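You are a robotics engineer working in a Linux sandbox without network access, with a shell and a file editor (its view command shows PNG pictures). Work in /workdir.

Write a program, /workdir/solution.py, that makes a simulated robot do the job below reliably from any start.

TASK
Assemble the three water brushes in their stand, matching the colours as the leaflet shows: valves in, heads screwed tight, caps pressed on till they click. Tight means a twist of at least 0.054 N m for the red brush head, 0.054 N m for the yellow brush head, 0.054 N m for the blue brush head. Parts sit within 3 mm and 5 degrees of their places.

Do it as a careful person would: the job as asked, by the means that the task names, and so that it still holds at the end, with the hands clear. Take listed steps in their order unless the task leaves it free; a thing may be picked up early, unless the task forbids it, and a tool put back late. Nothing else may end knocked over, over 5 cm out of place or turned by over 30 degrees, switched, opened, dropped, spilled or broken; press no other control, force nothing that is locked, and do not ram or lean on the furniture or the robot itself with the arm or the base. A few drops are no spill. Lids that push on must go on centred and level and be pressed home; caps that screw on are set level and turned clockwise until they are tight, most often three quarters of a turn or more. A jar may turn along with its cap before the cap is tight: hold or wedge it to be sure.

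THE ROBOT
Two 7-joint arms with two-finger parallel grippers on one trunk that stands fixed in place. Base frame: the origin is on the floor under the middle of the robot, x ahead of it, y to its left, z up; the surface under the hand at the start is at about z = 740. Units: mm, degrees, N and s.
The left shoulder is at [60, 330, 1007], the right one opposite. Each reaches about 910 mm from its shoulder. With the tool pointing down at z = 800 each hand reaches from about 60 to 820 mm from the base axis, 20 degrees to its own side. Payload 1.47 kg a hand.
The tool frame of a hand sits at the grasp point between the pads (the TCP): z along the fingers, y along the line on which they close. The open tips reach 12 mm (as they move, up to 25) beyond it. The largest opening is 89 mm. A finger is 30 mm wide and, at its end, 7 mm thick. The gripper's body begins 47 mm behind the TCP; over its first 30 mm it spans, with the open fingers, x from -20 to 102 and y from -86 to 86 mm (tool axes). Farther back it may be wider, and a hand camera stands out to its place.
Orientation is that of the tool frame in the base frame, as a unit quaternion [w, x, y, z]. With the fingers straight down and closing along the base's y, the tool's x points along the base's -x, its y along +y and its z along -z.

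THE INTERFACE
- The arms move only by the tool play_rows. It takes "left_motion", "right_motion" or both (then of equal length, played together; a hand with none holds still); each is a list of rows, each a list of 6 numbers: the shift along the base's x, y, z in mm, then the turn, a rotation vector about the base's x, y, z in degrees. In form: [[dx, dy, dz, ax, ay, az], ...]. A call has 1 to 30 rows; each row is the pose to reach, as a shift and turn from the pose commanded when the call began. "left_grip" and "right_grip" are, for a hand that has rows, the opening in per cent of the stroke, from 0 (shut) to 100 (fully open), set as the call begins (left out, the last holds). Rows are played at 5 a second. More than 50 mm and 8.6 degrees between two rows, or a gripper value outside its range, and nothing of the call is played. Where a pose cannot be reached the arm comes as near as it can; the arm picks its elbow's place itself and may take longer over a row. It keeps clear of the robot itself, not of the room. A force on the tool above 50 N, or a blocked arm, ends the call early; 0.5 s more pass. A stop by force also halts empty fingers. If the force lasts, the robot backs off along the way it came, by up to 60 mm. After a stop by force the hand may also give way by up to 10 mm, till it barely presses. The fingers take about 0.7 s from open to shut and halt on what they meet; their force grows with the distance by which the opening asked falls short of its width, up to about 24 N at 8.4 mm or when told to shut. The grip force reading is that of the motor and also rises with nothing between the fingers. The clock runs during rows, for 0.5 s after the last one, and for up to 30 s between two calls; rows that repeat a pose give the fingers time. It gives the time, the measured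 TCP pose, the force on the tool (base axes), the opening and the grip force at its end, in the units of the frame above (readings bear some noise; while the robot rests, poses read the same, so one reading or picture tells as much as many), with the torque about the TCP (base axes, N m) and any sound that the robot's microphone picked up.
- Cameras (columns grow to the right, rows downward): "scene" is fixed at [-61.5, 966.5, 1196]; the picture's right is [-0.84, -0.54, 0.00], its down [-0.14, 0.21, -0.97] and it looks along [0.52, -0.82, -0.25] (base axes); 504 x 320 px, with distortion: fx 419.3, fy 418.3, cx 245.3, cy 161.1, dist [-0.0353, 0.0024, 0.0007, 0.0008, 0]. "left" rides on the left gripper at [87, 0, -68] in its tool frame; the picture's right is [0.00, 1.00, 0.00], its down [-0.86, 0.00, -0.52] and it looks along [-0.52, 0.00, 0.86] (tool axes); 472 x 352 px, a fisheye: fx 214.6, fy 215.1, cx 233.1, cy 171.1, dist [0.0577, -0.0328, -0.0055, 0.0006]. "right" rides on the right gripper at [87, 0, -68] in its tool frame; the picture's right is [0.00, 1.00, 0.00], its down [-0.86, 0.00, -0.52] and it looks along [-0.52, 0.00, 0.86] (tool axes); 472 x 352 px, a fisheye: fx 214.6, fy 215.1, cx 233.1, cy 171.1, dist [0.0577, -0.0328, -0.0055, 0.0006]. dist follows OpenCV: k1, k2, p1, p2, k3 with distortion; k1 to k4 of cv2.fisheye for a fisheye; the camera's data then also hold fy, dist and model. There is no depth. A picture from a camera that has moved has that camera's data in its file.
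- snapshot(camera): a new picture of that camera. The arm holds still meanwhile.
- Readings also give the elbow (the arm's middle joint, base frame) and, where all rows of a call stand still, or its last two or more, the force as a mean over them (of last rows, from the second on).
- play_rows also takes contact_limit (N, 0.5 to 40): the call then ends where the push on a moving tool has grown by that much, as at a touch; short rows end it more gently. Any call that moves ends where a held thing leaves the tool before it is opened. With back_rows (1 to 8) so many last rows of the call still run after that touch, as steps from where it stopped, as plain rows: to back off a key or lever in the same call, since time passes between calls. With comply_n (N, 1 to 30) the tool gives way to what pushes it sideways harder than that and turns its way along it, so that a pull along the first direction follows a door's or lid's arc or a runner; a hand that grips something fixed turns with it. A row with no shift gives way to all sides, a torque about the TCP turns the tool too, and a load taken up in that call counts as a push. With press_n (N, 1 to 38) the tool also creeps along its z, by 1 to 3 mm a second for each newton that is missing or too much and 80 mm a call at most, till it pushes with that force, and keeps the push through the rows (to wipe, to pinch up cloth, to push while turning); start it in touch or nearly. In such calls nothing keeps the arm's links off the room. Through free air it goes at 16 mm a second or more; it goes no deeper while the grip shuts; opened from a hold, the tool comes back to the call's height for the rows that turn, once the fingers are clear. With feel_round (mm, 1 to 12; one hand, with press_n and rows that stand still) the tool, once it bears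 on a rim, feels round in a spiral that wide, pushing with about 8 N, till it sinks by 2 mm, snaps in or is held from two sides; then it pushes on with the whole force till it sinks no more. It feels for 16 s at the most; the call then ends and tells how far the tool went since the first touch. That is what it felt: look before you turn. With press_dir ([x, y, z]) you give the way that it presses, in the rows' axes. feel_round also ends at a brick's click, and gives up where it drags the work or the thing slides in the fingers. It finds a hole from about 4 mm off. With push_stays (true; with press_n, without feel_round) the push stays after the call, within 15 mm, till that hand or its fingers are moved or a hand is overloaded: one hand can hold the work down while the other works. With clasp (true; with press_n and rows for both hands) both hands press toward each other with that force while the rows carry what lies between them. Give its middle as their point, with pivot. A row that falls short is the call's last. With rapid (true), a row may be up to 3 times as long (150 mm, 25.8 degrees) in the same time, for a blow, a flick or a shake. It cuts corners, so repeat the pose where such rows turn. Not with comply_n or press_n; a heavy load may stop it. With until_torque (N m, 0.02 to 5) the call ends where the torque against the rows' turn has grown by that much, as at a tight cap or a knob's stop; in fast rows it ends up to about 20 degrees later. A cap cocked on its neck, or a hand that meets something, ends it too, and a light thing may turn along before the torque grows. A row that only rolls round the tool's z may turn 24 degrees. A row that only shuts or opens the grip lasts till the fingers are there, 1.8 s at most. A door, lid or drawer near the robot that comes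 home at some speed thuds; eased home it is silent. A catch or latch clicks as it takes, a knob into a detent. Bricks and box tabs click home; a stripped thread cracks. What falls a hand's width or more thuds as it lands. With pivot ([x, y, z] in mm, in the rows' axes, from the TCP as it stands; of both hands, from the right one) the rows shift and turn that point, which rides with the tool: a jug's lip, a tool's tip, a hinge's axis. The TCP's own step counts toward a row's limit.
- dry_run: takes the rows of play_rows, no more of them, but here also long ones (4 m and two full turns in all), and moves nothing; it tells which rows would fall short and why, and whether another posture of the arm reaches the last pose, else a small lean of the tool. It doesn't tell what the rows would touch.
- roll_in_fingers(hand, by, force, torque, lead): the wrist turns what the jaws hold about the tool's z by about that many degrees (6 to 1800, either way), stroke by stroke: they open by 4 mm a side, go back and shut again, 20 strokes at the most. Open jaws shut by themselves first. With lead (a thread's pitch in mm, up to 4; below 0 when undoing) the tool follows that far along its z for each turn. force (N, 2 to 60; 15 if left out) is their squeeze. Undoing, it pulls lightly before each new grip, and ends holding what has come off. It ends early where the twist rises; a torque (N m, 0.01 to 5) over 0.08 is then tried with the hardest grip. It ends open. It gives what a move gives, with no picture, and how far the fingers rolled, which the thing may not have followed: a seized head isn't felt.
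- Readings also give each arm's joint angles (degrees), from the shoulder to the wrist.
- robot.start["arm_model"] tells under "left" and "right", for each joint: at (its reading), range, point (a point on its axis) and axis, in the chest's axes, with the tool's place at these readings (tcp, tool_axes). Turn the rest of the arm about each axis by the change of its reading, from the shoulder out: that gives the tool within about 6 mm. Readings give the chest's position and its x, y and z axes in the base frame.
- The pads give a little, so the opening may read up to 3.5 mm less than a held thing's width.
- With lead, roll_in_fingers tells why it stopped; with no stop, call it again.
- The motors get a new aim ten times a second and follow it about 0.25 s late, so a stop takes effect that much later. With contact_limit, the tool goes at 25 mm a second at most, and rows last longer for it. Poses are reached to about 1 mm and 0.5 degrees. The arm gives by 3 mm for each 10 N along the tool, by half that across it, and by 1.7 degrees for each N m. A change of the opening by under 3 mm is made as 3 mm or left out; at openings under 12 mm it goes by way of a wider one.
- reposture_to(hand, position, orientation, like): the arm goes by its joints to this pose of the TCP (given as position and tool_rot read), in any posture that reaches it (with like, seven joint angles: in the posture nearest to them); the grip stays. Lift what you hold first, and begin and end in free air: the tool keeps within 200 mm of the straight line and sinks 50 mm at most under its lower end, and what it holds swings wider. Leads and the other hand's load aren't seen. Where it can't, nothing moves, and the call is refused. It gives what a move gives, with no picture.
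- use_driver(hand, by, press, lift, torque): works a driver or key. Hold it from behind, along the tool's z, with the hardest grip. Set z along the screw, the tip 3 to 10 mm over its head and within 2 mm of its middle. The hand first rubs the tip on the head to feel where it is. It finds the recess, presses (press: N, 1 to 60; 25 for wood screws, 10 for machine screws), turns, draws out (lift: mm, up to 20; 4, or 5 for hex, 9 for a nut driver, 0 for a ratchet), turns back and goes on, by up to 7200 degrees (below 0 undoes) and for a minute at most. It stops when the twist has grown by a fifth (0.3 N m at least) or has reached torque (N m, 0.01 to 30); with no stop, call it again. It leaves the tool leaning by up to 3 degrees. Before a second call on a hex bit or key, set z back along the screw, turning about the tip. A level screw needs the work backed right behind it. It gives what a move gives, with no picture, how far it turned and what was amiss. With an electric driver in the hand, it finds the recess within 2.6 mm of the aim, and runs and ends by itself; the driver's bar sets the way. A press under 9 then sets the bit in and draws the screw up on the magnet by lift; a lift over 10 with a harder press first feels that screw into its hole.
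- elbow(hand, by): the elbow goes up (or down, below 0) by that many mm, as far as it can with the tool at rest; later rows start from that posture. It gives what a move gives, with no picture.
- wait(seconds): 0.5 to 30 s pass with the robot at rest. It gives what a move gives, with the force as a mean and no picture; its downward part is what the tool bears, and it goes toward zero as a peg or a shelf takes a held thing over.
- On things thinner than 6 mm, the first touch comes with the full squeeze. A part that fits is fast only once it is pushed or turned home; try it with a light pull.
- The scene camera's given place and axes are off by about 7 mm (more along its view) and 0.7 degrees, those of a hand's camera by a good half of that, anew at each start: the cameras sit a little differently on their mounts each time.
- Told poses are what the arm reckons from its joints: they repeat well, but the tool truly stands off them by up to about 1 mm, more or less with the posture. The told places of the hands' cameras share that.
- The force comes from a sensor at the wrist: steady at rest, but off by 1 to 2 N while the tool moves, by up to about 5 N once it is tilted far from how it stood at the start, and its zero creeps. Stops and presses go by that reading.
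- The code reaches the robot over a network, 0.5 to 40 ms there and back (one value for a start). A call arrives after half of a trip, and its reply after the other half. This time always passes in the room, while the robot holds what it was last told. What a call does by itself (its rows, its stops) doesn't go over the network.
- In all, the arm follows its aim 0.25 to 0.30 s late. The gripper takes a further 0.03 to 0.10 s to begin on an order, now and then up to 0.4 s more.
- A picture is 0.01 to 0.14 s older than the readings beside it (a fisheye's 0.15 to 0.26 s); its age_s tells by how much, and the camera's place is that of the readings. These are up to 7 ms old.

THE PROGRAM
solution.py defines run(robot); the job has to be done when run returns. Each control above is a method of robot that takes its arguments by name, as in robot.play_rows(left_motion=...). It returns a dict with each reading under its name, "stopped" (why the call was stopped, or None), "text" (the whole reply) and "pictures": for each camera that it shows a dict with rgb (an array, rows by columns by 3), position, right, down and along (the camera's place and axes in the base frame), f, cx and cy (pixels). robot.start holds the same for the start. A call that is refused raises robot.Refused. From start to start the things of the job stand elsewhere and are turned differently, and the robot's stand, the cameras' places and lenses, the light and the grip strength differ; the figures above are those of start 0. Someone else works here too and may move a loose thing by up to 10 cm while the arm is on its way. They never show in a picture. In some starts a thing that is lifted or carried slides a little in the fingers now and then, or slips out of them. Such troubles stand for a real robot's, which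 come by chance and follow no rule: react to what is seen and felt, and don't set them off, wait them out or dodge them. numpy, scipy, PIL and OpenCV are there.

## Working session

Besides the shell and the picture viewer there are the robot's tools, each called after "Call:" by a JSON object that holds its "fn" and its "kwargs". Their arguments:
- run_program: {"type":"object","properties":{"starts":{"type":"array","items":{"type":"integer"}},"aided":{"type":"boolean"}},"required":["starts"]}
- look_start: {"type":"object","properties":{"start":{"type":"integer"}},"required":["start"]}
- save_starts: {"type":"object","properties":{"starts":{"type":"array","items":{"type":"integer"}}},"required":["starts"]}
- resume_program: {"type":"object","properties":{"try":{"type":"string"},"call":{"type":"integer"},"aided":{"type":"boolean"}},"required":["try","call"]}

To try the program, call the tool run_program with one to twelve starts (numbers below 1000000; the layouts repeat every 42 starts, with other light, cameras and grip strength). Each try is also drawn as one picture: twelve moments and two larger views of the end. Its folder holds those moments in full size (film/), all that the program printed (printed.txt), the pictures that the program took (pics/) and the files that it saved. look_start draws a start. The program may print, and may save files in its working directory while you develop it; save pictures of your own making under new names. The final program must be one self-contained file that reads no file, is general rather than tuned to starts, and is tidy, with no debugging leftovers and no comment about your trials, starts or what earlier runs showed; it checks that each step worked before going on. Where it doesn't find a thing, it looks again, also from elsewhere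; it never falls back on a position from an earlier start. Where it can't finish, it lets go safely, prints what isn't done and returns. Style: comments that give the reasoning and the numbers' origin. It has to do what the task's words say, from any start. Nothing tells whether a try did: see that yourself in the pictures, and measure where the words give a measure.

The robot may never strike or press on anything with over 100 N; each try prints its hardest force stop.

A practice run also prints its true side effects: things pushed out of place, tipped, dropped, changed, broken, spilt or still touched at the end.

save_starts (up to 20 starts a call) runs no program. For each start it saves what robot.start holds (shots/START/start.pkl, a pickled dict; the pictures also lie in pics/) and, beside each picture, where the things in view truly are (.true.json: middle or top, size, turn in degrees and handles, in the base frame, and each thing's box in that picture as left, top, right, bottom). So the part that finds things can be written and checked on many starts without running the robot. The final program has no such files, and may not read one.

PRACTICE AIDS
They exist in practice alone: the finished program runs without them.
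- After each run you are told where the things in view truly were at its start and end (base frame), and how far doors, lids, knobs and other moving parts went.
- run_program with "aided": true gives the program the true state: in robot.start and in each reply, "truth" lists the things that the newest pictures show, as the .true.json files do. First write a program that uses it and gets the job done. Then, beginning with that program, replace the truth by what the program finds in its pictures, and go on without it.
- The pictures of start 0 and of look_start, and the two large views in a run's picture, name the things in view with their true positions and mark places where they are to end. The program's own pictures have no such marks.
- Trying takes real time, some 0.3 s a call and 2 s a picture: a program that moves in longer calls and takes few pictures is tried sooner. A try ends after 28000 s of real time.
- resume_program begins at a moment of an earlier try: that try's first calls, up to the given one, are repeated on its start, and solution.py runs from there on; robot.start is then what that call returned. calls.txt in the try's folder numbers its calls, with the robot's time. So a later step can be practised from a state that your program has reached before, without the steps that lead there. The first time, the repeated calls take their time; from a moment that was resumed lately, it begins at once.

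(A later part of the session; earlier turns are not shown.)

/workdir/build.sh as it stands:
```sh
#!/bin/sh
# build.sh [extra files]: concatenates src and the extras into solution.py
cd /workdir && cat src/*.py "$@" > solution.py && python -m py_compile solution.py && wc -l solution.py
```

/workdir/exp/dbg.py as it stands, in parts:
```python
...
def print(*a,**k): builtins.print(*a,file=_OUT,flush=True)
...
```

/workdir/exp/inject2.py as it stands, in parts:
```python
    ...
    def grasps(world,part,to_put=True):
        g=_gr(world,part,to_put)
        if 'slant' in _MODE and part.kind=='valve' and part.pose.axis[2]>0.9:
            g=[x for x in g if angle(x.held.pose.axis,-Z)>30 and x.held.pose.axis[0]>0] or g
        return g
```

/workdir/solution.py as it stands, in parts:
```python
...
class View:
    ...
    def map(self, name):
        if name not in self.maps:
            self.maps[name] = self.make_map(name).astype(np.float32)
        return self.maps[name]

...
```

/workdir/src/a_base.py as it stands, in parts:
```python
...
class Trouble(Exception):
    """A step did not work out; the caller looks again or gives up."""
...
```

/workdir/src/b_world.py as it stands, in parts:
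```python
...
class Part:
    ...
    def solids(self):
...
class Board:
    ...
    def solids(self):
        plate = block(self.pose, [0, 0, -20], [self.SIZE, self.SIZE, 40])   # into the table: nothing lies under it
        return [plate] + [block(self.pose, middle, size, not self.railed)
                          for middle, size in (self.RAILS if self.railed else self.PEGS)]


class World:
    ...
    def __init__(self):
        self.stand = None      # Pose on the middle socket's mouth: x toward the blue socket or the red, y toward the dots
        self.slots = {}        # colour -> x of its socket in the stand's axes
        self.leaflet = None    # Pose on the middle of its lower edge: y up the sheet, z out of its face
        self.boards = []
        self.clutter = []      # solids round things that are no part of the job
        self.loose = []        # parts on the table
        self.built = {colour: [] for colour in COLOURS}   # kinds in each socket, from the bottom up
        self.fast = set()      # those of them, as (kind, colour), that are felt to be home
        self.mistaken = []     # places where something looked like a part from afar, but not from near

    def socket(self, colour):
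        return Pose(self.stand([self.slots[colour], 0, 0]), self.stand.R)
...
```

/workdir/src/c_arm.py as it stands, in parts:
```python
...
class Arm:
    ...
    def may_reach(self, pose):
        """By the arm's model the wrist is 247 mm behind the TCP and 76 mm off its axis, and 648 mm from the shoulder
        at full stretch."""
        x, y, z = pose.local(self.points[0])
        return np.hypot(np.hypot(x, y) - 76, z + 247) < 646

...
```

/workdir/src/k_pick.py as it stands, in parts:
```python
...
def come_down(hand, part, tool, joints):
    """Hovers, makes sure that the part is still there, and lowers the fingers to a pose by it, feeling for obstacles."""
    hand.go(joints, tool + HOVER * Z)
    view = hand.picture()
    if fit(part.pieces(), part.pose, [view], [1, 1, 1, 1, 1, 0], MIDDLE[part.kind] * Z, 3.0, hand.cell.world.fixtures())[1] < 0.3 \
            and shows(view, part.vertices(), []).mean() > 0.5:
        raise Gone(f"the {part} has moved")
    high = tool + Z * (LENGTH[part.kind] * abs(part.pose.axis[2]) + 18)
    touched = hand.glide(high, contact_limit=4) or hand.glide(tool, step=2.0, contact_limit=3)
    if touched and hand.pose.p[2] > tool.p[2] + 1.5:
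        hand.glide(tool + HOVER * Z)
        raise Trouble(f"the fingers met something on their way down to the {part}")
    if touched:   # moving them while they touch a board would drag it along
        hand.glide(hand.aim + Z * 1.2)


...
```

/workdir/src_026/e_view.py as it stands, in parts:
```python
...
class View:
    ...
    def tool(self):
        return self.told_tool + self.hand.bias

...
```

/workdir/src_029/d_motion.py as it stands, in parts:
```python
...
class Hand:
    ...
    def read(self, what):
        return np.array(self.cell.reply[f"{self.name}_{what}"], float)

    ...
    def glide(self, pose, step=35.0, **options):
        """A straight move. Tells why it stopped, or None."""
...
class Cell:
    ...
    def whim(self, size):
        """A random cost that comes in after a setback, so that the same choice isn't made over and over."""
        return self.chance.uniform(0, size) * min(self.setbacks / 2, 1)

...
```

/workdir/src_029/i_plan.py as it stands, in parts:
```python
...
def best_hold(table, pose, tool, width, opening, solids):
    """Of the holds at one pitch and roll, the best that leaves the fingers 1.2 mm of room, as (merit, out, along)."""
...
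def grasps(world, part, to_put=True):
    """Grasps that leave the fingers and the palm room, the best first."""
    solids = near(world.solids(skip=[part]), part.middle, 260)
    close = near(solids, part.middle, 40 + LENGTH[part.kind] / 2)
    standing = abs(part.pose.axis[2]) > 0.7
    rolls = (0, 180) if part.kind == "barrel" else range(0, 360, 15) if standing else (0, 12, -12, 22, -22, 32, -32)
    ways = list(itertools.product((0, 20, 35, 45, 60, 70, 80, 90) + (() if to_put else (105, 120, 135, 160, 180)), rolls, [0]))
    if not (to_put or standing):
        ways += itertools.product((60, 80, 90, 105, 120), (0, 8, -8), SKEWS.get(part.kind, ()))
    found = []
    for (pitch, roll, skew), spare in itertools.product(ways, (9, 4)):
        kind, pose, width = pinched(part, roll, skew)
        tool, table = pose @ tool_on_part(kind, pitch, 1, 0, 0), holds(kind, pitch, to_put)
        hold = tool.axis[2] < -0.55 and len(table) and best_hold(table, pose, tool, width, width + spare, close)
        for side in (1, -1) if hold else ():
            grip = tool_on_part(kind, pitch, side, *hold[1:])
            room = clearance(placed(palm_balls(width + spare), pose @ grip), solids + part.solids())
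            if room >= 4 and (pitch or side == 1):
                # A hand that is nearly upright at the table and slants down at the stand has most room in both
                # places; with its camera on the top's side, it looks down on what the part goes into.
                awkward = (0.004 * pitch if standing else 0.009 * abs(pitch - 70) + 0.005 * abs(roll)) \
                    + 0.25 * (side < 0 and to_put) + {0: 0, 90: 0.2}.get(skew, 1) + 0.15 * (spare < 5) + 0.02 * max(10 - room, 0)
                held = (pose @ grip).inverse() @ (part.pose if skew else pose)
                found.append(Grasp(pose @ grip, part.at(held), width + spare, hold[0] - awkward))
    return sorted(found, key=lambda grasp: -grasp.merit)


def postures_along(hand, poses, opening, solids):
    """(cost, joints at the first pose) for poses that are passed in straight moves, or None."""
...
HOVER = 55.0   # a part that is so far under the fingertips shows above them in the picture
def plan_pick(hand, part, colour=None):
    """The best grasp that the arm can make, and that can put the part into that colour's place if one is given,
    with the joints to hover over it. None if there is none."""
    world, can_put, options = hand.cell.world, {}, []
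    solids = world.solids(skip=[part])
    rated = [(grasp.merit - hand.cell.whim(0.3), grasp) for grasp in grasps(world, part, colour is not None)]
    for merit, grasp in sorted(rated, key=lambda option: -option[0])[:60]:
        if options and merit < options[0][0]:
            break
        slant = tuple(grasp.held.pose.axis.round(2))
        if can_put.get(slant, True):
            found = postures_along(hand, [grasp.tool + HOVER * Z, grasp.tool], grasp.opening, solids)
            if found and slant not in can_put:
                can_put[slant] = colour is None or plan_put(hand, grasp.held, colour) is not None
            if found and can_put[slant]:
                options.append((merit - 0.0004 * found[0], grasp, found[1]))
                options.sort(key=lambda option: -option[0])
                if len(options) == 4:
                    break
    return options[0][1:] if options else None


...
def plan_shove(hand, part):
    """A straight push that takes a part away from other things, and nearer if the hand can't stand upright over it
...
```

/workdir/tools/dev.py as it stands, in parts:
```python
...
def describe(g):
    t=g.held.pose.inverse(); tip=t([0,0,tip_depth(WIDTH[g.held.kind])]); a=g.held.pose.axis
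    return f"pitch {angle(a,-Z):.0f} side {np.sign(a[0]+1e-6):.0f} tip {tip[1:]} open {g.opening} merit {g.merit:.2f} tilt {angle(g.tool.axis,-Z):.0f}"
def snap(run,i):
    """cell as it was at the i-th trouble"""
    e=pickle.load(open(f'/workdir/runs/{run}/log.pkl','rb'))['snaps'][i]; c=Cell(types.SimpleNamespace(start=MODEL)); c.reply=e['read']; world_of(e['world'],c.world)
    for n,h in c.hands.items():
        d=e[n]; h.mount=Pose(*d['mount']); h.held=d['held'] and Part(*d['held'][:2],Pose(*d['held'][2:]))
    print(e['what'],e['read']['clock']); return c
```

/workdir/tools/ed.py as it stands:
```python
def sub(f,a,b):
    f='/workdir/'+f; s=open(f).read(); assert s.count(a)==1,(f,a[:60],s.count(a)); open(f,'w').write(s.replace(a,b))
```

```bash
cd /workdir; export OMP_NUM_THREADS=1; python - <<'EOF'
exec(open('tools/ed.py').read())
sub('src/b_world.py','''        self.mistaken = []     # places where something looked like a part from afar, but not from near
''','''        self.mistaken = []     # places where something looked like a part from afar, but not from near
        self.snags = []        # places of parts on the way down to which the fingers met something
''')
sub('src/k_pick.py','''        hand.glide(tool + HOVER * Z)
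        raise Trouble(f"the fingers met''','''        hand.glide(tool + HOVER * Z)
        hand.cell.world.snags.append(part.middle)
        raise Trouble(f"the fingers met''')
sub('src/i_plan.py','''    """Grasps that leave the fingers and the palm room, the best first."""
''','''    """Grasps that leave the fingers and the palm room, the best first. For each time that the fingers have met
    something at this place, they are given 2.5 mm more on either side."""
    wary = 5 * sum(np.linalg.norm(snag - part.middle) < 12 for snag in world.snags)
''')
sub('src/i_plan.py','best_hold(table, pose, tool, width, width + spare, close)','best_hold(table, pose, tool, width, width + spare + wary, close)')
EOF
cat > exp/r10.py <<'EOF'
exec(open('/workdir/tools/dev.py').read())
run='032_start174'; c=snap(run,14); h=c.hands['right']; w=c.world; p=w.loose[0]
for n in range(4):
    w.snags=[p.middle]*n
    for col in ('blue',None):
        r=plan_pick(h,p,col)
        print(n,col,r and (describe(r[0]),r[0].tool.axis,r[0].tool.R[:,1]))
    r=plan_shove(h,p); print('  shove',r and (r[1].p,r[1].axis,r[2]))
EOF
python exp/r10.py
```

```text
the fingers met something on their way down to the blue cap 1952.5
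0 blue ('pitch 90 side 1 tip [-1.5 30. ] open 28.0 merit 0.84 tilt 22', array([ 0.37,  0.04, -0.93]), array([-0.92, -0.11, -0.37]))
0 None ('pitch 90 side 1 tip [-1.5 30. ] open 28.0 merit 0.84 tilt 22', array([ 0.37,  0.04, -0.93]), array([-0.92, -0.11, -0.37]))
  shove (array([ 875.25, -182.84,  772.77]), array([ 0.57,  0.08, -0.82]), array([-0.4 , -0.92,  0.  ]))
1 blue ('pitch 90 side 1 tip [-1.5 30. ] open 23.0 merit 0.69 tilt 22', array([ 0.37,  0.04, -0.93]), array([-0.92, -0.11, -0.37]))
1 None None
  shove (array([ 875.25, -182.84,  772.77]), array([ 0.57,  0.08, -0.82]), array([-0.4 , -0.92,  0.  ]))
2 blue None
2 None ('pitch 90 side 1 tip [-2.33 24.5 ] open 58 merit 0.63 tilt 30', array([ 0.5 ,  0.06, -0.87]), array([ 0.11, -0.99,  0.  ]))
  shove (array([ 875.25, -182.84,  772.77]), array([ 0.57,  0.08, -0.82]), array([-0.4 , -0.92,  0.  ]))
3 blue None
3 None ('pitch 90 side 1 tip [-2.33 24.5 ] open 58 merit 0.63 tilt 30', array([ 0.5 ,  0.06, -0.87]), array([ 0.11, -0.99,  0.  ]))
  shove (array([ 875.25, -182.84,  772.77]), array([ 0.57,  0.08, -0.82]), array([-0.4 , -0.92,  0.  ]))
```

```bash
cd /workdir; export OMP_NUM_THREADS=1; sed -n 60,128p src/c_arm.py; cat > exp/r11.py <<'EOF'
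exec(open('/workdir/tools/dev.py').read())
run='032_start174'; c=snap(run,14); h=c.hands['right']; w=c.world; p=w.loose[0]; p0=p.pose
for dx,dy in ((0,0),(14,4),(24,7),(38,9),(46,13),(57,16)):
    p.pose=p0+np.array([dx,dy,0.])
    G=grasps(w,p,False); solids=w.solids(skip=[p]); t=time.time()
    may=[i for i,g in enumerate(G) if h.arm.may_reach(g.tool+HOVER*Z) and h.arm.may_reach(g.tool)]
    ok=[i for i in may if postures_along(h,[G[i].tool+HOVER*Z,G[i].tool],G[i].opening,solids)]
    print(p.middle,len(G),len(may),[(i,may.index(i)) for i in ok][:6],ok and describe(G[ok[0]]),round(time.time()-t,1))
EOF
python exp/r11.py
```

```text
        R, shift, points, axes = np.eye(3), np.zeros(3), np.empty((7, 3)), np.empty((7, 3))
        for i, change in enumerate(joints - self.at):
            points[i], axes[i] = R @ self.points[i] + shift, R @ self.axes[i]
            R = R @ turn(self.axes[i], change)
            shift = points[i] - R @ self.points[i]
        return Pose(shift, R) @ self.tool, points, axes

    def solve(self, pose, seed, margin=6.0):
        """Joints near the seed that reach the pose (damped least squares; 1 radian counts as 200 mm), or None."""
        joints, best = np.array(seed, float), np.inf
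        for step in range(60):
            tool, points, axes = self.chain(joints)
            error = np.r_[pose.p - tool.p, 200 * cv2.Rodrigues(pose.R @ tool.R.T)[0].ravel()]
            size = np.linalg.norm(error)
            if size < 0.3:
                return joints
            if step % 8 == 7:
                if size > 0.9 * best:
                    break
                best = size
            J = np.vstack([np.cross(axes, tool.p - points).T, 200 * axes.T])
            change = J.T @ np.linalg.solve(J @ J.T + 150 * np.eye(6), error * min(1, 130 / size))
            joints = np.clip(joints + np.degrees(change), self.range[:, 0] + margin, self.range[:, 1] - margin)
        return None

    def may_reach(self, pose):
        """By the arm's model the wrist is 247 mm behind the TCP and 76 mm off its axis, and 648 mm from the shoulder
        at full stretch."""
        x, y, z = pose.local(self.points[0])
        return np.hypot(np.hypot(x, y) - 76, z + 247) < 646

    def postures(self, pose, near):
        """Several ways to reach a pose: from the given joints, and from each way that the wrist can fold."""
        if not self.may_reach(pose):
            return []
        to_tool = pose.p - self.points[0]
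        seeds = [near]
        for roll, bend in ((0, 60), (0, -40), (-85, 60), (85, 60), (-85, -50), (85, -50)):
            seed = np.array([heading_of(to_tool) * self.axes[0][2], 25, 0, 100, roll, bend, 0])
            tool, _, axes = self.chain(seed)
            seed[6] = np.degrees(np.arctan2(np.cross(tool.R[:, 0], pose.R[:, 0]) @ axes[6], tool.R[:, 0] @ pose.R[:, 0]))
            seeds.append(seed)
            if abs(seed[6]) > 120:
                seeds.append(np.r_[seed[:6], -np.sign(seed[6]) * 150])
        found = []
        for seed in seeds:
            joints = self.solve(pose, seed, margin=14)
            if joints is not None and all(np.abs(joints - other).max() > 15 for other in found):
                found.append(joints)
        return found

    def strain(self, joints):
        """A cost, in degrees of travel, of postures that leave little room: near a limit, stretched, with the wrist
        bent far back, or with the elbow low or near the trunk."""
        room = np.minimum(joints - self.range[:, 0], self.range[:, 1] - joints)
        elbow = self.chain(joints)[1][3]
        return 4 * np.maximum(35 - room, 0).sum() + 6 * max(45 - joints[3], 0) + 12 * max(-55 - joints[5], 0) \
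            + 2 * max(60 - elbow[2] + self.points[0][2], 0) + max(200 - np.hypot(*elbow[:2]), 0)

    def balls(self, joints):
        """The links from the shoulder to the wrist. The forearm runs along the fifth axis, off the elbow's line, and
        ends in a housing whose corners stand out by 80 mm."""
        _, points, axes = self.chain(joints)
        forearm = points[4] - axes[4] * ((points[4] - points[3]) @ axes[4])
        spans = ((points[1], points[3], 68, 5), (points[3], forearm, 62, 2), (forearm, points[4], 54, 8),
                 (points[4], points[4], 84, 1))
        return np.vstack([np.column_stack([np.linspace(a, b, n), np.full(n, r)]) for a, b, r, n in spans])


the fingers met something on their way down to the blue cap 1952.5
[ 861.82 -216.29  751.07] 132 18 [(58, 0), (59, 1), (73, 2), (74, 3), (100, 4), (101, 5)] pitch 90 side 1 tip [-1.5 30. ] open 28.0 merit 0.84 tilt 22 1.6
[ 875.82 -212.29  751.07] 120 12 [(87, 0), (88, 1), (96, 2), (98, 4), (99, 5), (100, 6)] pitch 90 side 1 tip [-2.33 24.5 ] open 58 merit 0.63 tilt 30 1.0
[ 885.82 -209.29  751.07] 105 8 [(78, 0), (88, 2), (92, 4), (101, 6)] pitch 90 side 1 tip [-3.08 24.5 ] open 58 merit 0.56 tilt 30 0.7
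[ 899.82 -207.29  751.07] 66 0 [] [] 0.0
[ 907.82 -203.29  751.07] 60 0 [] [] 0.0
[ 918.82 -200.29  751.07] 50 0 [] [] 0.0
```

```bash
cd /workdir; export OMP_NUM_THREADS=1; python - <<'EOF'
exec(open('tools/ed.py').read())
sub('src/i_plan.py','''    rated = [(grasp.merit - hand.cell.whim(0.3), grasp) for grasp in grasps(world, part, colour is not None)]
''','''    rated = [(grasp.merit - hand.cell.whim(0.3), grasp) for grasp in grasps(world, part, colour is not None)
             if hand.arm.may_reach(grasp.tool)]
''')
EOF
python exp/r10.py; cat src/a_base.py src/e_view.py
```

```text
the fingers met something on their way down to the blue cap 1952.5
0 blue ('pitch 90 side 1 tip [-1.5 30. ] open 28.0 merit 0.84 tilt 22', array([ 0.37,  0.04, -0.93]), array([-0.92, -0.11, -0.37]))
0 None ('pitch 90 side 1 tip [-1.5 30. ] open 28.0 merit 0.84 tilt 22', array([ 0.37,  0.04, -0.93]), array([-0.92, -0.11, -0.37]))
  shove (array([ 875.25, -182.84,  772.77]), array([ 0.57,  0.08, -0.82]), array([-0.4 , -0.92,  0.  ]))
1 blue ('pitch 90 side 1 tip [-1.5 30. ] open 23.0 merit 0.69 tilt 22', array([ 0.37,  0.04, -0.93]), array([-0.92, -0.11, -0.37]))
1 None ('pitch 90 side 1 tip [-1.5 30. ] open 23.0 merit 0.69 tilt 22', array([ 0.37,  0.04, -0.93]), array([-0.92, -0.11, -0.37]))
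  shove (array([ 875.25, -182.84,  772.77]), array([ 0.57,  0.08, -0.82]), array([-0.4 , -0.92,  0.  ]))
2 blue None
2 None ('pitch 90 side 1 tip [-2.33 24.5 ] open 58 merit 0.63 tilt 30', array([ 0.5 ,  0.06, -0.87]), array([ 0.11, -0.99,  0.  ]))
  shove (array([ 875.25, -182.84,  772.77]), array([ 0.57,  0.08, -0.82]), array([-0.4 , -0.92,  0.  ]))
3 blue None
3 None ('pitch 90 side 1 tip [-2.33 24.5 ] open 58 merit 0.63 tilt 30', array([ 0.5 ,  0.06, -0.87]), array([ 0.11, -0.99,  0.  ]))
  shove (array([ 875.25, -182.84,  772.77]), array([ 0.57,  0.08, -0.82]), array([-0.4 , -0.92,  0.  ]))
"""Assembles three water brushes in their stand, in the leaflet's order: barrels, valves, heads, caps.

Lengths are in mm and angles in degrees, in the base frame unless said otherwise.
"""
import copy
import functools
import itertools

import cv2
import numpy as np
from scipy.optimize import least_squares
from scipy.spatial.transform import Rotation

HANDS = ("left", "right")
COLOURS = ("red", "yellow", "blue")
X, Y, Z = np.eye(3)

# Sizes of the things, measured on rectified close-up pictures and by touch.
TABLE = 740.0
BOARD_TOP = TABLE + 9
STAND_SIZE = np.array([176.0, 72.0, 36.0])
STAND_TOP = TABLE + STAND_SIZE[2]
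SOCKET_SIZE = np.array([21.0, 16.0])
SOCKET_DEPTH = 28.0
SOCKET_PITCH = 56.0
DOT_OFFSET = 25.0          # from a socket to its coloured dot
DOT_RADIUS = 7.5
DOT_HEIGHT = 0.5           # the dots are stickers that stand a little proud
STAND_OFFSET = 4.0         # from the row of sockets to the stand's middle, toward the dots
LEAFLET_SIZE = np.array([420.0, 297.0])
LEAFLET_LEAN = 27.0

# The parts as convex pieces: a material ("own" is the part's colour) and (height, radius) pairs, counted from the end
# that goes down. The barrel's flat body is given apart; only its neck is round.
BARREL_BODY = np.array([20.0, 15.0, 90.5])
BORE_RADIUS = 4.2
SHAPES = {
    "barrel": [("own", [(90, 6.5), (102, 6.5)])],
    "valve": [("dark", [(0, 2.3), (1.8, 3.6), (10, 3.6)]), ("dark", [(10, 5.7), (19.3, 5.7), (20, 5)]), ("dark", [(20, 1.7), (22, 1.7)])],
    "head": [("own", [(0, 10), (26.5, 10)]), (None, [(26.5, 7.7), (36, 7.7), (44, 3.4)]), (None, [(44, 3.2), (48, 3.6), (60, 0.5)])],
    "cap": [("own", [(0, 9.5), (47.5, 9.6), (49, 8.6)])],
}
KINDS = list(SHAPES)
LENGTH = {kind: shape[-1][1][-1][0] for kind, shape in SHAPES.items()}
MIDDLE = {"barrel": 51.0, "valve": 13.0, "head": 13.25, "cap": 24.5}   # of the piece that shows the part's colour


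class Trouble(Exception):
    """A step did not work out; the caller looks again or gives up."""


def unit(v):
    v = np.asarray(v, float)
    return v / np.sqrt((v * v).sum(axis=-1, keepdims=True))


def turn(axis, degrees):
    return cv2.Rodrigues(np.radians(degrees) * np.asarray(axis, float))[0]


def turn_between(R_from, R_to):
    """The rotation vector, in degrees about the base's axes, that takes one orientation to the other."""
    return Rotation.from_matrix(R_to @ R_from.T).as_rotvec(degrees=True)


def heading(degrees):
    return turn(Z, degrees)[:, 0]


def heading_of(v):
    return float(np.degrees(np.arctan2(v[1], v[0])))


def angle(u, v):
    return float(np.degrees(np.arccos(np.clip(unit(u) @ unit(v), -1, 1))))


def frame(z, x_near):
    """Axes with the given z, and with x as near to x_near as it can be."""
    z = unit(z)
    x = unit(x_near - z * (x_near @ z))
    return np.column_stack([x, np.cross(z, x), z])


def grid(*ranges):
    return np.array(list(itertools.product(*ranges)), float)


class Pose:
    """A place p and axes R (as columns)."""

    def __init__(self, p, R):
        self.p, self.R = np.asarray(p, float), np.asarray(R, float)

    def __call__(self, local):
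        return np.asarray(local, float) @ self.R.T + self.p

    def __matmul__(self, other):
        return Pose(self(other.p), self.R @ other.R)

    def __add__(self, shift):
        return Pose(self.p + shift, self.R)

    def __sub__(self, shift):
        return Pose(self.p - shift, self.R)

    def local(self, points):
        return (np.asarray(points, float) - self.p) @ self.R

    def inverse(self):
        return Pose(-self.p @ self.R, self.R.T)

    def nudged(self, change):
        """Shifted by change[:3] and turned by change[3:] (degrees), both in its own axes."""
        return self @ Pose(change[:3], turn(change[3:], 1.0))

    def spun(self, clockwise):
        """Turned about the vertical."""
        return Pose(self.p, turn(Z, -clockwise) @ self.R)

    def toward(self, other, share):
        return Pose(self.p + share * (other.p - self.p), turn(turn_between(self.R, other.R), share) @ self.R)

    @property
    def axis(self):
        return self.R[:, 2]




# ---------------------------------------------------------------- pictures

HUES = {"red": 0, "yellow": 46, "blue": 221}


def ramp(value, zero, one):
    return np.clip((value - zero) / (one - zero), 0, 1)


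def sample(image, pixels):
    """The image at fractional pixels, given in an array of any shape."""
    flat = np.asarray(pixels, np.float32).reshape(1, -1, 2)
    values = [cv2.remap(image, flat[:, at:at + 32000], None, cv2.INTER_LINEAR, borderMode=cv2.BORDER_REPLICATE)
              for at in range(0, flat.shape[1], 32000)]   # OpenCV limits a map's sides
    return np.hstack(values).reshape(np.shape(pixels)[:-1] + image.shape[2:])


class View:
    """A picture of a hand's fisheye camera, with the place that it was taken from."""

    def __init__(self, picture, hand):
        self.hand, self.tool, self.opening = hand, hand.pose, hand.opening
        axes = np.column_stack([picture["right"], picture["down"], picture["along"]])
        # The camera's place is reckoned from the tool's, so that what is seen and where the tool goes agree.
        self.told = Pose(self.tool(CAMERA.p), Rotation.from_matrix(axes).as_matrix())
        self.focal, self.centre = np.array([picture["f"], picture["fy"]]), np.array([picture["cx"], picture["cy"]])
        self.lens = picture["dist"]
        self.rgb, self.maps, self.covers = picture["rgb"], {}, []

    @property
    def pose(self):
        return self.told @ self.hand.mount

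    def project(self, points, pose=None):
        x, y, z = (pose or self.pose).local(np.reshape(points, (-1, 3))).T
        out = np.sqrt(x * x + y * y) + 1e-9
        off_axis = np.minimum(np.arctan2(out, z), 1.4)
        t, (k1, k2, k3, k4) = off_axis * off_axis, self.lens
        stretch = off_axis * (1 + t * (k1 + t * (k2 + t * (k3 + t * k4)))) / out
        pixels = np.array([x * stretch * self.focal[0] + self.centre[0], y * stretch * self.focal[1] + self.centre[1]]).T
        return pixels.reshape(np.shape(points)[:-1] + (2,))

    def scale(self, point):
        """Pixels per mm at a point."""
        return self.focal[0] / np.linalg.norm(point - self.pose.p)

    def map(self, name):
        if name not in self.maps:
            self.maps[name] = self.make_map(name).astype(np.float32)
        return self.maps[name]

    def at(self, name, points):
        return sample(self.map(name), self.project(points))

    def make_map(self, name):
        """How much each pixel is like a material, from 0 to 1. With the table taken as neutral, the plastics have
        a saturation of 0.5 to 0.8; the wood has hue 33 and saturation 0.35."""
        if name == "rgb":
            return self.rgb / self.hand.white
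        if name == "free":
            return self.free_pixels()
        hue, saturation, value = cv2.split(cv2.cvtColor(cv2.GaussianBlur(self.map("rgb"), (0, 0), 0.6), cv2.COLOR_RGB2HSV))
        saturation = saturation * value / (value + 6)   # the hue of nearly black pixels is only grain
        if name in HUES:
            off = np.abs((hue - HUES[name] + 180) % 360 - 180)
            strength = ramp(saturation + 0.014 * np.minimum(hue - 40, 12), 0.42, 0.58) if name == "yellow" \
                else ramp(saturation, 0.18, 0.45)
            # Closing fills the glint that runs along a round part.
            return cv2.morphologyEx(ramp(off, 24, 12) * strength, cv2.MORPH_CLOSE, np.ones((3, 3), np.uint8))
        if name == "wood":
            return ramp(np.abs(hue - 31), 16, 8) * ramp(saturation, 0.1, 0.26)
        if name == "colourful":
            return ramp(saturation, 0.12, 0.35)
        if name == "dark":   # not bounded, so that it still tells black from the deep shadow at its foot
            return -1.5 * np.log(value + 4) - 1.5 * np.minimum(saturation, 0.3)
        # The black valves are darker or greyer than whatever is round them, in light and in shadow alike.
        blackness = -np.log(value + 4) - 2.5 * np.minimum(saturation, 0.3)
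        size = int(np.clip(26 * self.focal[0] / max(self.told.p[2] - BOARD_TOP, 1), 15, 45))
        standing_out = cv2.morphologyEx(blackness, cv2.MORPH_TOPHAT, np.ones((size, size), np.uint8))
        blackest = cv2.dilate(cv2.blur(standing_out * self.map("free"), (3, 3)), np.ones((size // 2, size // 2), np.uint8))
        black = ramp(standing_out - np.clip(blackest - 0.8, 0, 0.6), 0.15, 0.65) * ramp(saturation, 0.3, 0.16) \
            * ramp(value / np.percentile(value, 85), 0.8, 0.55)
        # Blue blurred into wood looks grey too.
        return black * (1 - cv2.dilate(self.map("blue"), np.ones((5, 5), np.uint8)))

    def cover(self, pieces):
        """From now on these convex pieces count as being in the way, like the hand."""
        self.covers += pieces
        self.maps.pop("free", None)

    def without_stand(self):
        """Covers the brushes and the stand's marks, which would pass for loose parts."""
        world = self.hand.cell.world
        self.cover([solid.pose(corners(np.zeros(3), 2 * solid.half)) for solid in world.brush_solids()])
        self.cover([world.stand(vertices) for vertices, _ in stand_marks(world)])
        return self

    def free_pixels(self):
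        """1 inside the lens's circle wherever the hand itself is not in the way."""
        height, width = self.rgb.shape[:2]
        u, v = np.meshgrid(np.arange(width), np.arange(height))
        free = (np.hypot(u - self.centre[0], v - self.centre[1]) < 1.05 * self.focal[0]).astype(np.uint8)
        free[:2], free[int(self.centre[1] + 0.62 * self.focal[1]):] = 0, 0
        for vertices in [*map(self.tool, finger_boxes(self.opening)), *self.covers]:
            cv2.fillConvexPoly(free, cv2.convexHull(self.project(vertices).round().astype(np.int32)), 0)
        return cv2.erode(free, np.ones((3, 3), np.uint8))
```

```bash
cd /workdir; cat src/l_put.py src/m_fasten.py
```

```text
# ---------------------------------------------------------------- putting a part in

class StandMoved(Trouble):
    """The stand isn't where it was thought to be."""


class Amiss(Trouble):
    """The top part of a brush is missing or sits wrongly."""

    def __init__(self, what, colour):
        super().__init__(what)
        self.colour = colour


def brush_pieces(world, colour):
    """What shows of a brush as far as it is built, in its barrel's axes."""
    kinds, base = world.built[colour], world.seat("barrel", colour).inverse()
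    pieces = Part("barrel", colour, None).pieces()["head" in kinds:]   # a head covers the neck
    if kinds[-1] == "barrel":
        return pieces + [(ring(BORE_RADIUS, LENGTH["barrel"]), "dark")]
    lift = REST["head"] if kinds[-1] == "head" and ("head", colour) not in world.fast else 0
    for kind, shown in {"valve": [("valve", slice(1, 3))], "head": [("head", slice(3))], "cap": [("head", slice(1)), ("cap", slice(1))]}[kinds[-1]]:
        part = Part(kind, colour, base @ world.seat(kind, colour) + Z * lift)
        pieces += [(part.pose(vertices), material) for vertices, material in part.pieces()[shown]]
    return pieces


def sight_brush(world, colour, views):
    """The pose of a barrel in its socket, where it can lean by 2 degrees. The stand may have crept a little; if
    neither it nor the brush shows where it should, it was moved."""
    stand, stand_support = fit(stand_marks(world), world.stand, views, [3, 3, 0, 0, 0, 2], reach=8, solids=world.brush_solids())
    if stand_support > 0.6:
        world.stand = stand
    barrel = world.seat("barrel", colour)
    if world.built[colour]:
        leaning = [barrel.nudged([0, 0, 0, x, y, 0]) for x, y in grid((0, -1.5, 1.5), (0, -1.5, 1.5))]
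        seen, support = best_fit(brush_pieces(world, colour), leaning, views, [0.7, 0.7, 0.5, 1.5, 1.5, 1], SOCKET_DEPTH / 2 * Z,
                                 4.0, world.fixtures() + world.brush_solids(but=colour))
        if support > 0.4:
            return seen
    if stand_support > 0.6:
        return barrel
    raise StandMoved("the stand isn't where it was")


def check_top(world, colour, barrel, view):
    """Before it is covered, the last part put in must show where it belongs. A valve in its seat has an edge along 0.8
    of its outline or more, one that lies across the neck along 0.6; of a clear barrel, far less may show."""
    kind = world.built[colour][-1] if world.built[colour] else None
    if kind in ("barrel", "valve"):
        pose = barrel + barrel.axis * (world.seat(kind, colour).p[2] - barrel.p[2])
        pieces, solids = Part(kind, colour, pose).pieces()[kind == "valve":], world.fixtures() + world.brush_solids(but=colour)
        if shows(view, pose(outline(pieces, pose, view)[0]), solids).mean() > 0.5 \
                and fit(pieces, pose, [view], [0.7, 0.7, 0.5, 0, 0, 0], reach=2.5, solids=solids)[1] < (0.7 if kind == "valve" else 0.15):
            raise Amiss(f"the {kind} of the {colour} brush doesn't show as it should", colour)


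def sight_held(held, view):
    """The part as it sits in the fingers now. It can slide between the pads, mostly toward their tips, and swing
    about their line, no more. A valve's slant may have been misjudged from the first."""
    pivot = held.pose.local(tip_depth(view.opening) * Z)[2] * Z
    guesses = [held.pose + by * Z for by in (0, 2.5, 5, 7.5, 10)]
    if held.kind == "valve":
        guesses += [Pose(held.middle, turn(Y, by)) @ (held.pose - held.middle) for by in (-55, -42, 42, 55)]
    pose, _ = best_fit(held.pieces(), [view.tool @ guess for guess in guesses], [view], [0.1, 1, 1, 2, 0.1, 0], pivot, 4.0, clearly=0.15)
    return held.at(view.tool.inverse() @ pose)


# Where to try, across the pads and along them. The chamfers catch 1.5 mm; a swing between the pads is hard to see, and
# puts the foot farther off, most of all a long barrel's.
FEELERS = [(0, 0), (0, 1.5), (0, -1.5), (0, 3), (0, -3), (1.5, 0), (-1.5, 0), (0, 4.5), (0, -4.5),
           (1.7, 1.7), (-1.7, -1.7), (-1.7, 1.7), (1.7, -1.7)]


def feel_in(hand, home, kind):
    """Lowers the part by feel. Where it stands on a rim, it is lifted and tried again a little to the side.
    Tells if it went in."""
    depth = ENTRY[kind] - REST[kind]
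    height = depth + 3
    for across, along in FEELERS:
        place = home + home.R @ hand.held.pose.R @ [across, along * (1.4 if kind == "barrel" else 1), 0]
        hand.glide(place + Z * height, contact_limit=4)
        stopped = hand.glide(place - 7 * Z, step=1.4, contact_limit=3)
        if not stopped or "blocked" in stopped:   # there is nothing under the part, or something under the arm
            return False
        if 1.5 < hand.pose.p[2] - home.p[2] < depth - 4 and holding(hand):   # it is past the rim, and only rubs
            hand.glide(place - 2 * Z, step=1.4, contact_limit=6)
        short = hand.pose.p[2] - home.p[2]
        if short < 0.55 * depth or not holding(hand):
            return True
        height = short + 4
        hand.glide(hand.aim + 4 * Z)
    return False


def take_aim(hand, colour, yaw, aside, views):
    """Takes one more picture, and gives the poses for putting the held part in as the pictures now have it."""
    world, kind, planned = hand.cell.world, hand.held.kind, hand.held.pose
    views.append(hand.picture())
    if angle(planned.axis, hand.held.pose.axis) > 15:
        raise Trouble(f"the {hand.held} sits otherwise in the fingers than was planned for")
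    barrel = sight_brush(world, colour, views)
    if len(views) == 1:
        check_top(world, colour, barrel, views[0])
    seat = world.seat(kind, colour).nudged([0, 0, 0, 0, 0, yaw])
    seat.p[:2] = barrel(Z * (seat.p[2] + ENTRY[kind] / 2 - barrel.p[2]))[:2]
    return approach(hand.held, seat, aside)


def put(hand, colour):
    """Carries the held part to its place in that colour's socket, sets it in and lets go."""
    world, kind, views = hand.cell.world, hand.held.kind, []
    found = plan_put(hand, hand.held, colour)
    if found is None:
        raise Trouble(f"the {hand.name} hand can't put the {hand.held} in as it holds it")
    joints, yaw, aside = found
    hand.go(joints, approach(hand.held, world.seat(kind, colour).nudged([0, 0, 0, 0, 0, yaw]), aside)[0])
    check_hold(hand)
    _, risen, over, _ = take_aim(hand, colour, yaw, aside, views)
    if (hand.glide(risen, contact_limit=5) or hand.glide(over, contact_limit=5)) and holding(hand):
        hand.glide(risen + 20 * Z)
        raise StandMoved(f"the {hand.held} met something on its way over the stand")
    _, _, over, home = take_aim(hand, colour, yaw, aside, views)
    # A part that slips out here may well drop in; pressing or screwing it will tell.
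    if holding(hand) and not feel_in(hand, home, kind) and holding(hand):
        hand.glide(over + 10 * Z)
        raise Trouble(f"the {hand.held} doesn't go in")
    hand.grip(WIDTH[kind] + 12)
    hand.held = None
    world.built[colour].append(kind)
    hand.glide(hand.aim + (-25 * home.axis * [1, 1, 0] + 12 * Z), step=10.0)
    hand.glide(over + (-45 * home.axis + 25 * Z))


# ---------------------------------------------------------------- making a part fast

ABOVE = STAND_TOP + 205   # the fingertips are then 40 mm over a finished brush
TWIST = 0.13   # N m: tight is 0.054; the reading has 0.01 of noise, and the thread's own drag is as much
PUSHES = {"barrel": (6, 14), "valve": (6,), "cap": (14, 22, 30)}   # N, tried in turn: push fits take 6 to 30
# How far the fingers lean outward over a brush, how they are rolled for that, and how far they then turn to either side.
# Upright they reach 680 mm from the shoulder, and a lean adds 4 mm a degree. Rolled and leaning by 16 degrees, the shut
# tips have a long, level edge straight under the TCP; a corner would catch in a barrel's mouth.
PRESSING = [(0, 0, 0), (16, 90, 0), (16, -90, 0)]
SCREWING = [(0, 0, 110), (15, 0, 60), (25, 0, 45)]


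def get_over(hand, colour, low, opening, stances):
    """Brings a hand, the given one if it can, over a brush and takes a look at that. Returns the hand, the pose that
    has its tips at the height low, and how far it has room to turn from there both ways."""
    world = hand.cell.world
    solids, balls = world.solids(skip_brush=colour), np.vstack([finger_balls(opening), palm_balls(opening)])
    for (lean, roll, sweep), hand in itertools.product(stances, (hand, hand.other)):
        at = np.array([*world.socket(colour).p[:2], low + tip_depth(opening) / np.cos(np.radians(lean))])
        options = []
        for yaw in range(-120, 121, 15):
            pose = Pose(at, turn(Y, -lean) @ frame(-Z, heading(roll))).spun(yaw - heading_of(at - hand.arm.points[0]))
            high = pose + Z * (ABOVE - at[2])
            if all(map(hand.arm.may_reach, (high, pose.spun(-sweep), pose.spun(sweep)))):
                room = min(clearance(placed(balls, pose.spun(by)), solids) for by in np.arange(-sweep, sweep + 1, 5))
                if room >= 2:
                    options.append((abs(yaw) - 5 * min(room, 15) + hand.cell.whim(60), pose, high))
        for _, pose, high in sorted(options, key=lambda option: option[0]):
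            hand.other.park()
            found = postures_along(hand, [high, pose], opening, solids)
            if found and abs(found[1][6]) + sweep < 140:
                hand.grip(opening)
                hand.go(found[1], high)
                sight_brush(world, colour, [hand.picture()])
                return hand, Pose([*world.socket(colour).p[:2], at[2]], pose.R), sweep
    raise Trouble(f"no hand can get over the {colour} brush")


def press(hand, kind, colour):
    """Feels with the shut fingertips that a part is there at its height, and pushes it home: a cap till it clicks."""
    cell, world = hand.cell, hand.cell.world
    hand, home, _ = get_over(hand, colour, world.seat(kind, colour).p[2] + LENGTH[kind], 0, PRESSING)
    try:
        there = hand.glide(home + 12 * Z, contact_limit=3) or hand.glide(home - 5 * Z, step=1.4, contact_limit=2)
        for force in PUSHES[kind]:
            there = there and hand.glide(home - 20 * Z, step=1.0, contact_limit=force)
            if not there:
                world.built[colour].pop()
                raise Gone(f"there is no {kind} in the {colour} brush")
            down = hand.pose.p[2] < home.p[2] + 4
            if kind == "cap" and cell.clicks and not down:
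                raise Trouble(f"the {colour} brush stands too tall")
            if down and (cell.clicks or kind != "cap"):
                return
        raise Amiss(f"the {kind} of the {colour} brush doesn't go home", colour)
    finally:
        hand.glide(home + Z * (ABOVE - home.p[2]))


def screw(hand, colour):
    """Turns a head down in strokes, some three turns in all, till the twist stays high with the wrist at rest."""
    world, opening = hand.cell.world, WIDTH["head"] + 12
    hand, middle, sweep = get_over(hand, colour, world.seat("head", colour).p[2] + 10, opening, SCREWING)
    try:
        if hand.glide(middle, contact_limit=3):
            raise Trouble(f"the fingers don't get round the {colour} head")
        for _ in range(1100 // sweep):
            hand.spin(middle, -sweep)
            hand.grip(0)
            if hand.opening < WIDTH["head"] - 3.5:
                world.built[colour].pop()
                raise Gone(f"there is no head on the {colour} brush")
            at_rest = hand.read("torque")[2]
            # The thread's start jolts the wrist too. Only on its seat does the twist keep growing, by 0.012 N m a degree.
            if hand.spin(middle, sweep - 10, 12.0, until_torque=0.05):
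                stop = -turn_between(middle.R, hand.pose.R)[2]
                for more in range(3, 31, 3):
                    hand.spin(middle, stop + more)
                    if hand.read("torque")[2] - at_rest >= TWIST:
                        return
            hand.grip(opening)
        raise Amiss(f"the {colour} head doesn't get tight", colour)
    finally:
        hand.grip(opening)
        hand.glide(hand.aim + Z * (ABOVE - hand.aim.p[2]))


def take_out(hand, colour):
    """Lifts a valve, head or cap that hasn't gone home off its brush, however it sits there. The tips keep over what
    it should have gone into."""
    world, kind = hand.cell.world, hand.cell.world.built[colour][-1]
    seat = world.seat(kind, colour)
    hand, at, _ = get_over(hand, colour, seat.p[2] + BEARING[kind][0] + (2.5 if kind == "valve" else 14), WIDTH[kind] + 22,
                           [(0, 0, 0), (15, 0, 0)])
    hand.glide(at, contact_limit=3)
    hand.grip(0)
    world.fast.discard((world.built[colour].pop(), colour))
    hand.held = Part(kind, None if kind == "valve" else colour, hand.pose.inverse() @ seat)
    hand.glide(at + Z * (ABOVE - at.p[2]), step=10.0)
```

```bash
cd /workdir; ./build.sh; python - <<'EOF'
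L=open('solution.py').read().split('\n')
for i,l in enumerate(L):
    if l.startswith('# -----'):
        n=0
        while L[i-1-n]=='': n+=1
        print(i,n,l[60:])
print(max(map(len,L)))
EOF
cp solution.py solution_033.py; rm -rf src_033; cp -r src src_033; ./build.sh exp/dbg.py
```

```text
2207 solution.py
128 2 ------ what stands on the table
318 2 ------ the robot's shape and joints
446 2 ------ moving
709 2 ------ pictures
817 2 ------ laying a known shape over its edges in pictures
917 2 ------ finding the fixtures
1094 2 ------ finding the parts
1296 2 ------ choosing how to hold a part
1533 2 ------ getting to know the table
1619 2 ------ picking a part up
1780 2 ------ putting a part in
1914 2 ------ making a part fast
2015 2 ------ the job
151
2341 solution.py
```

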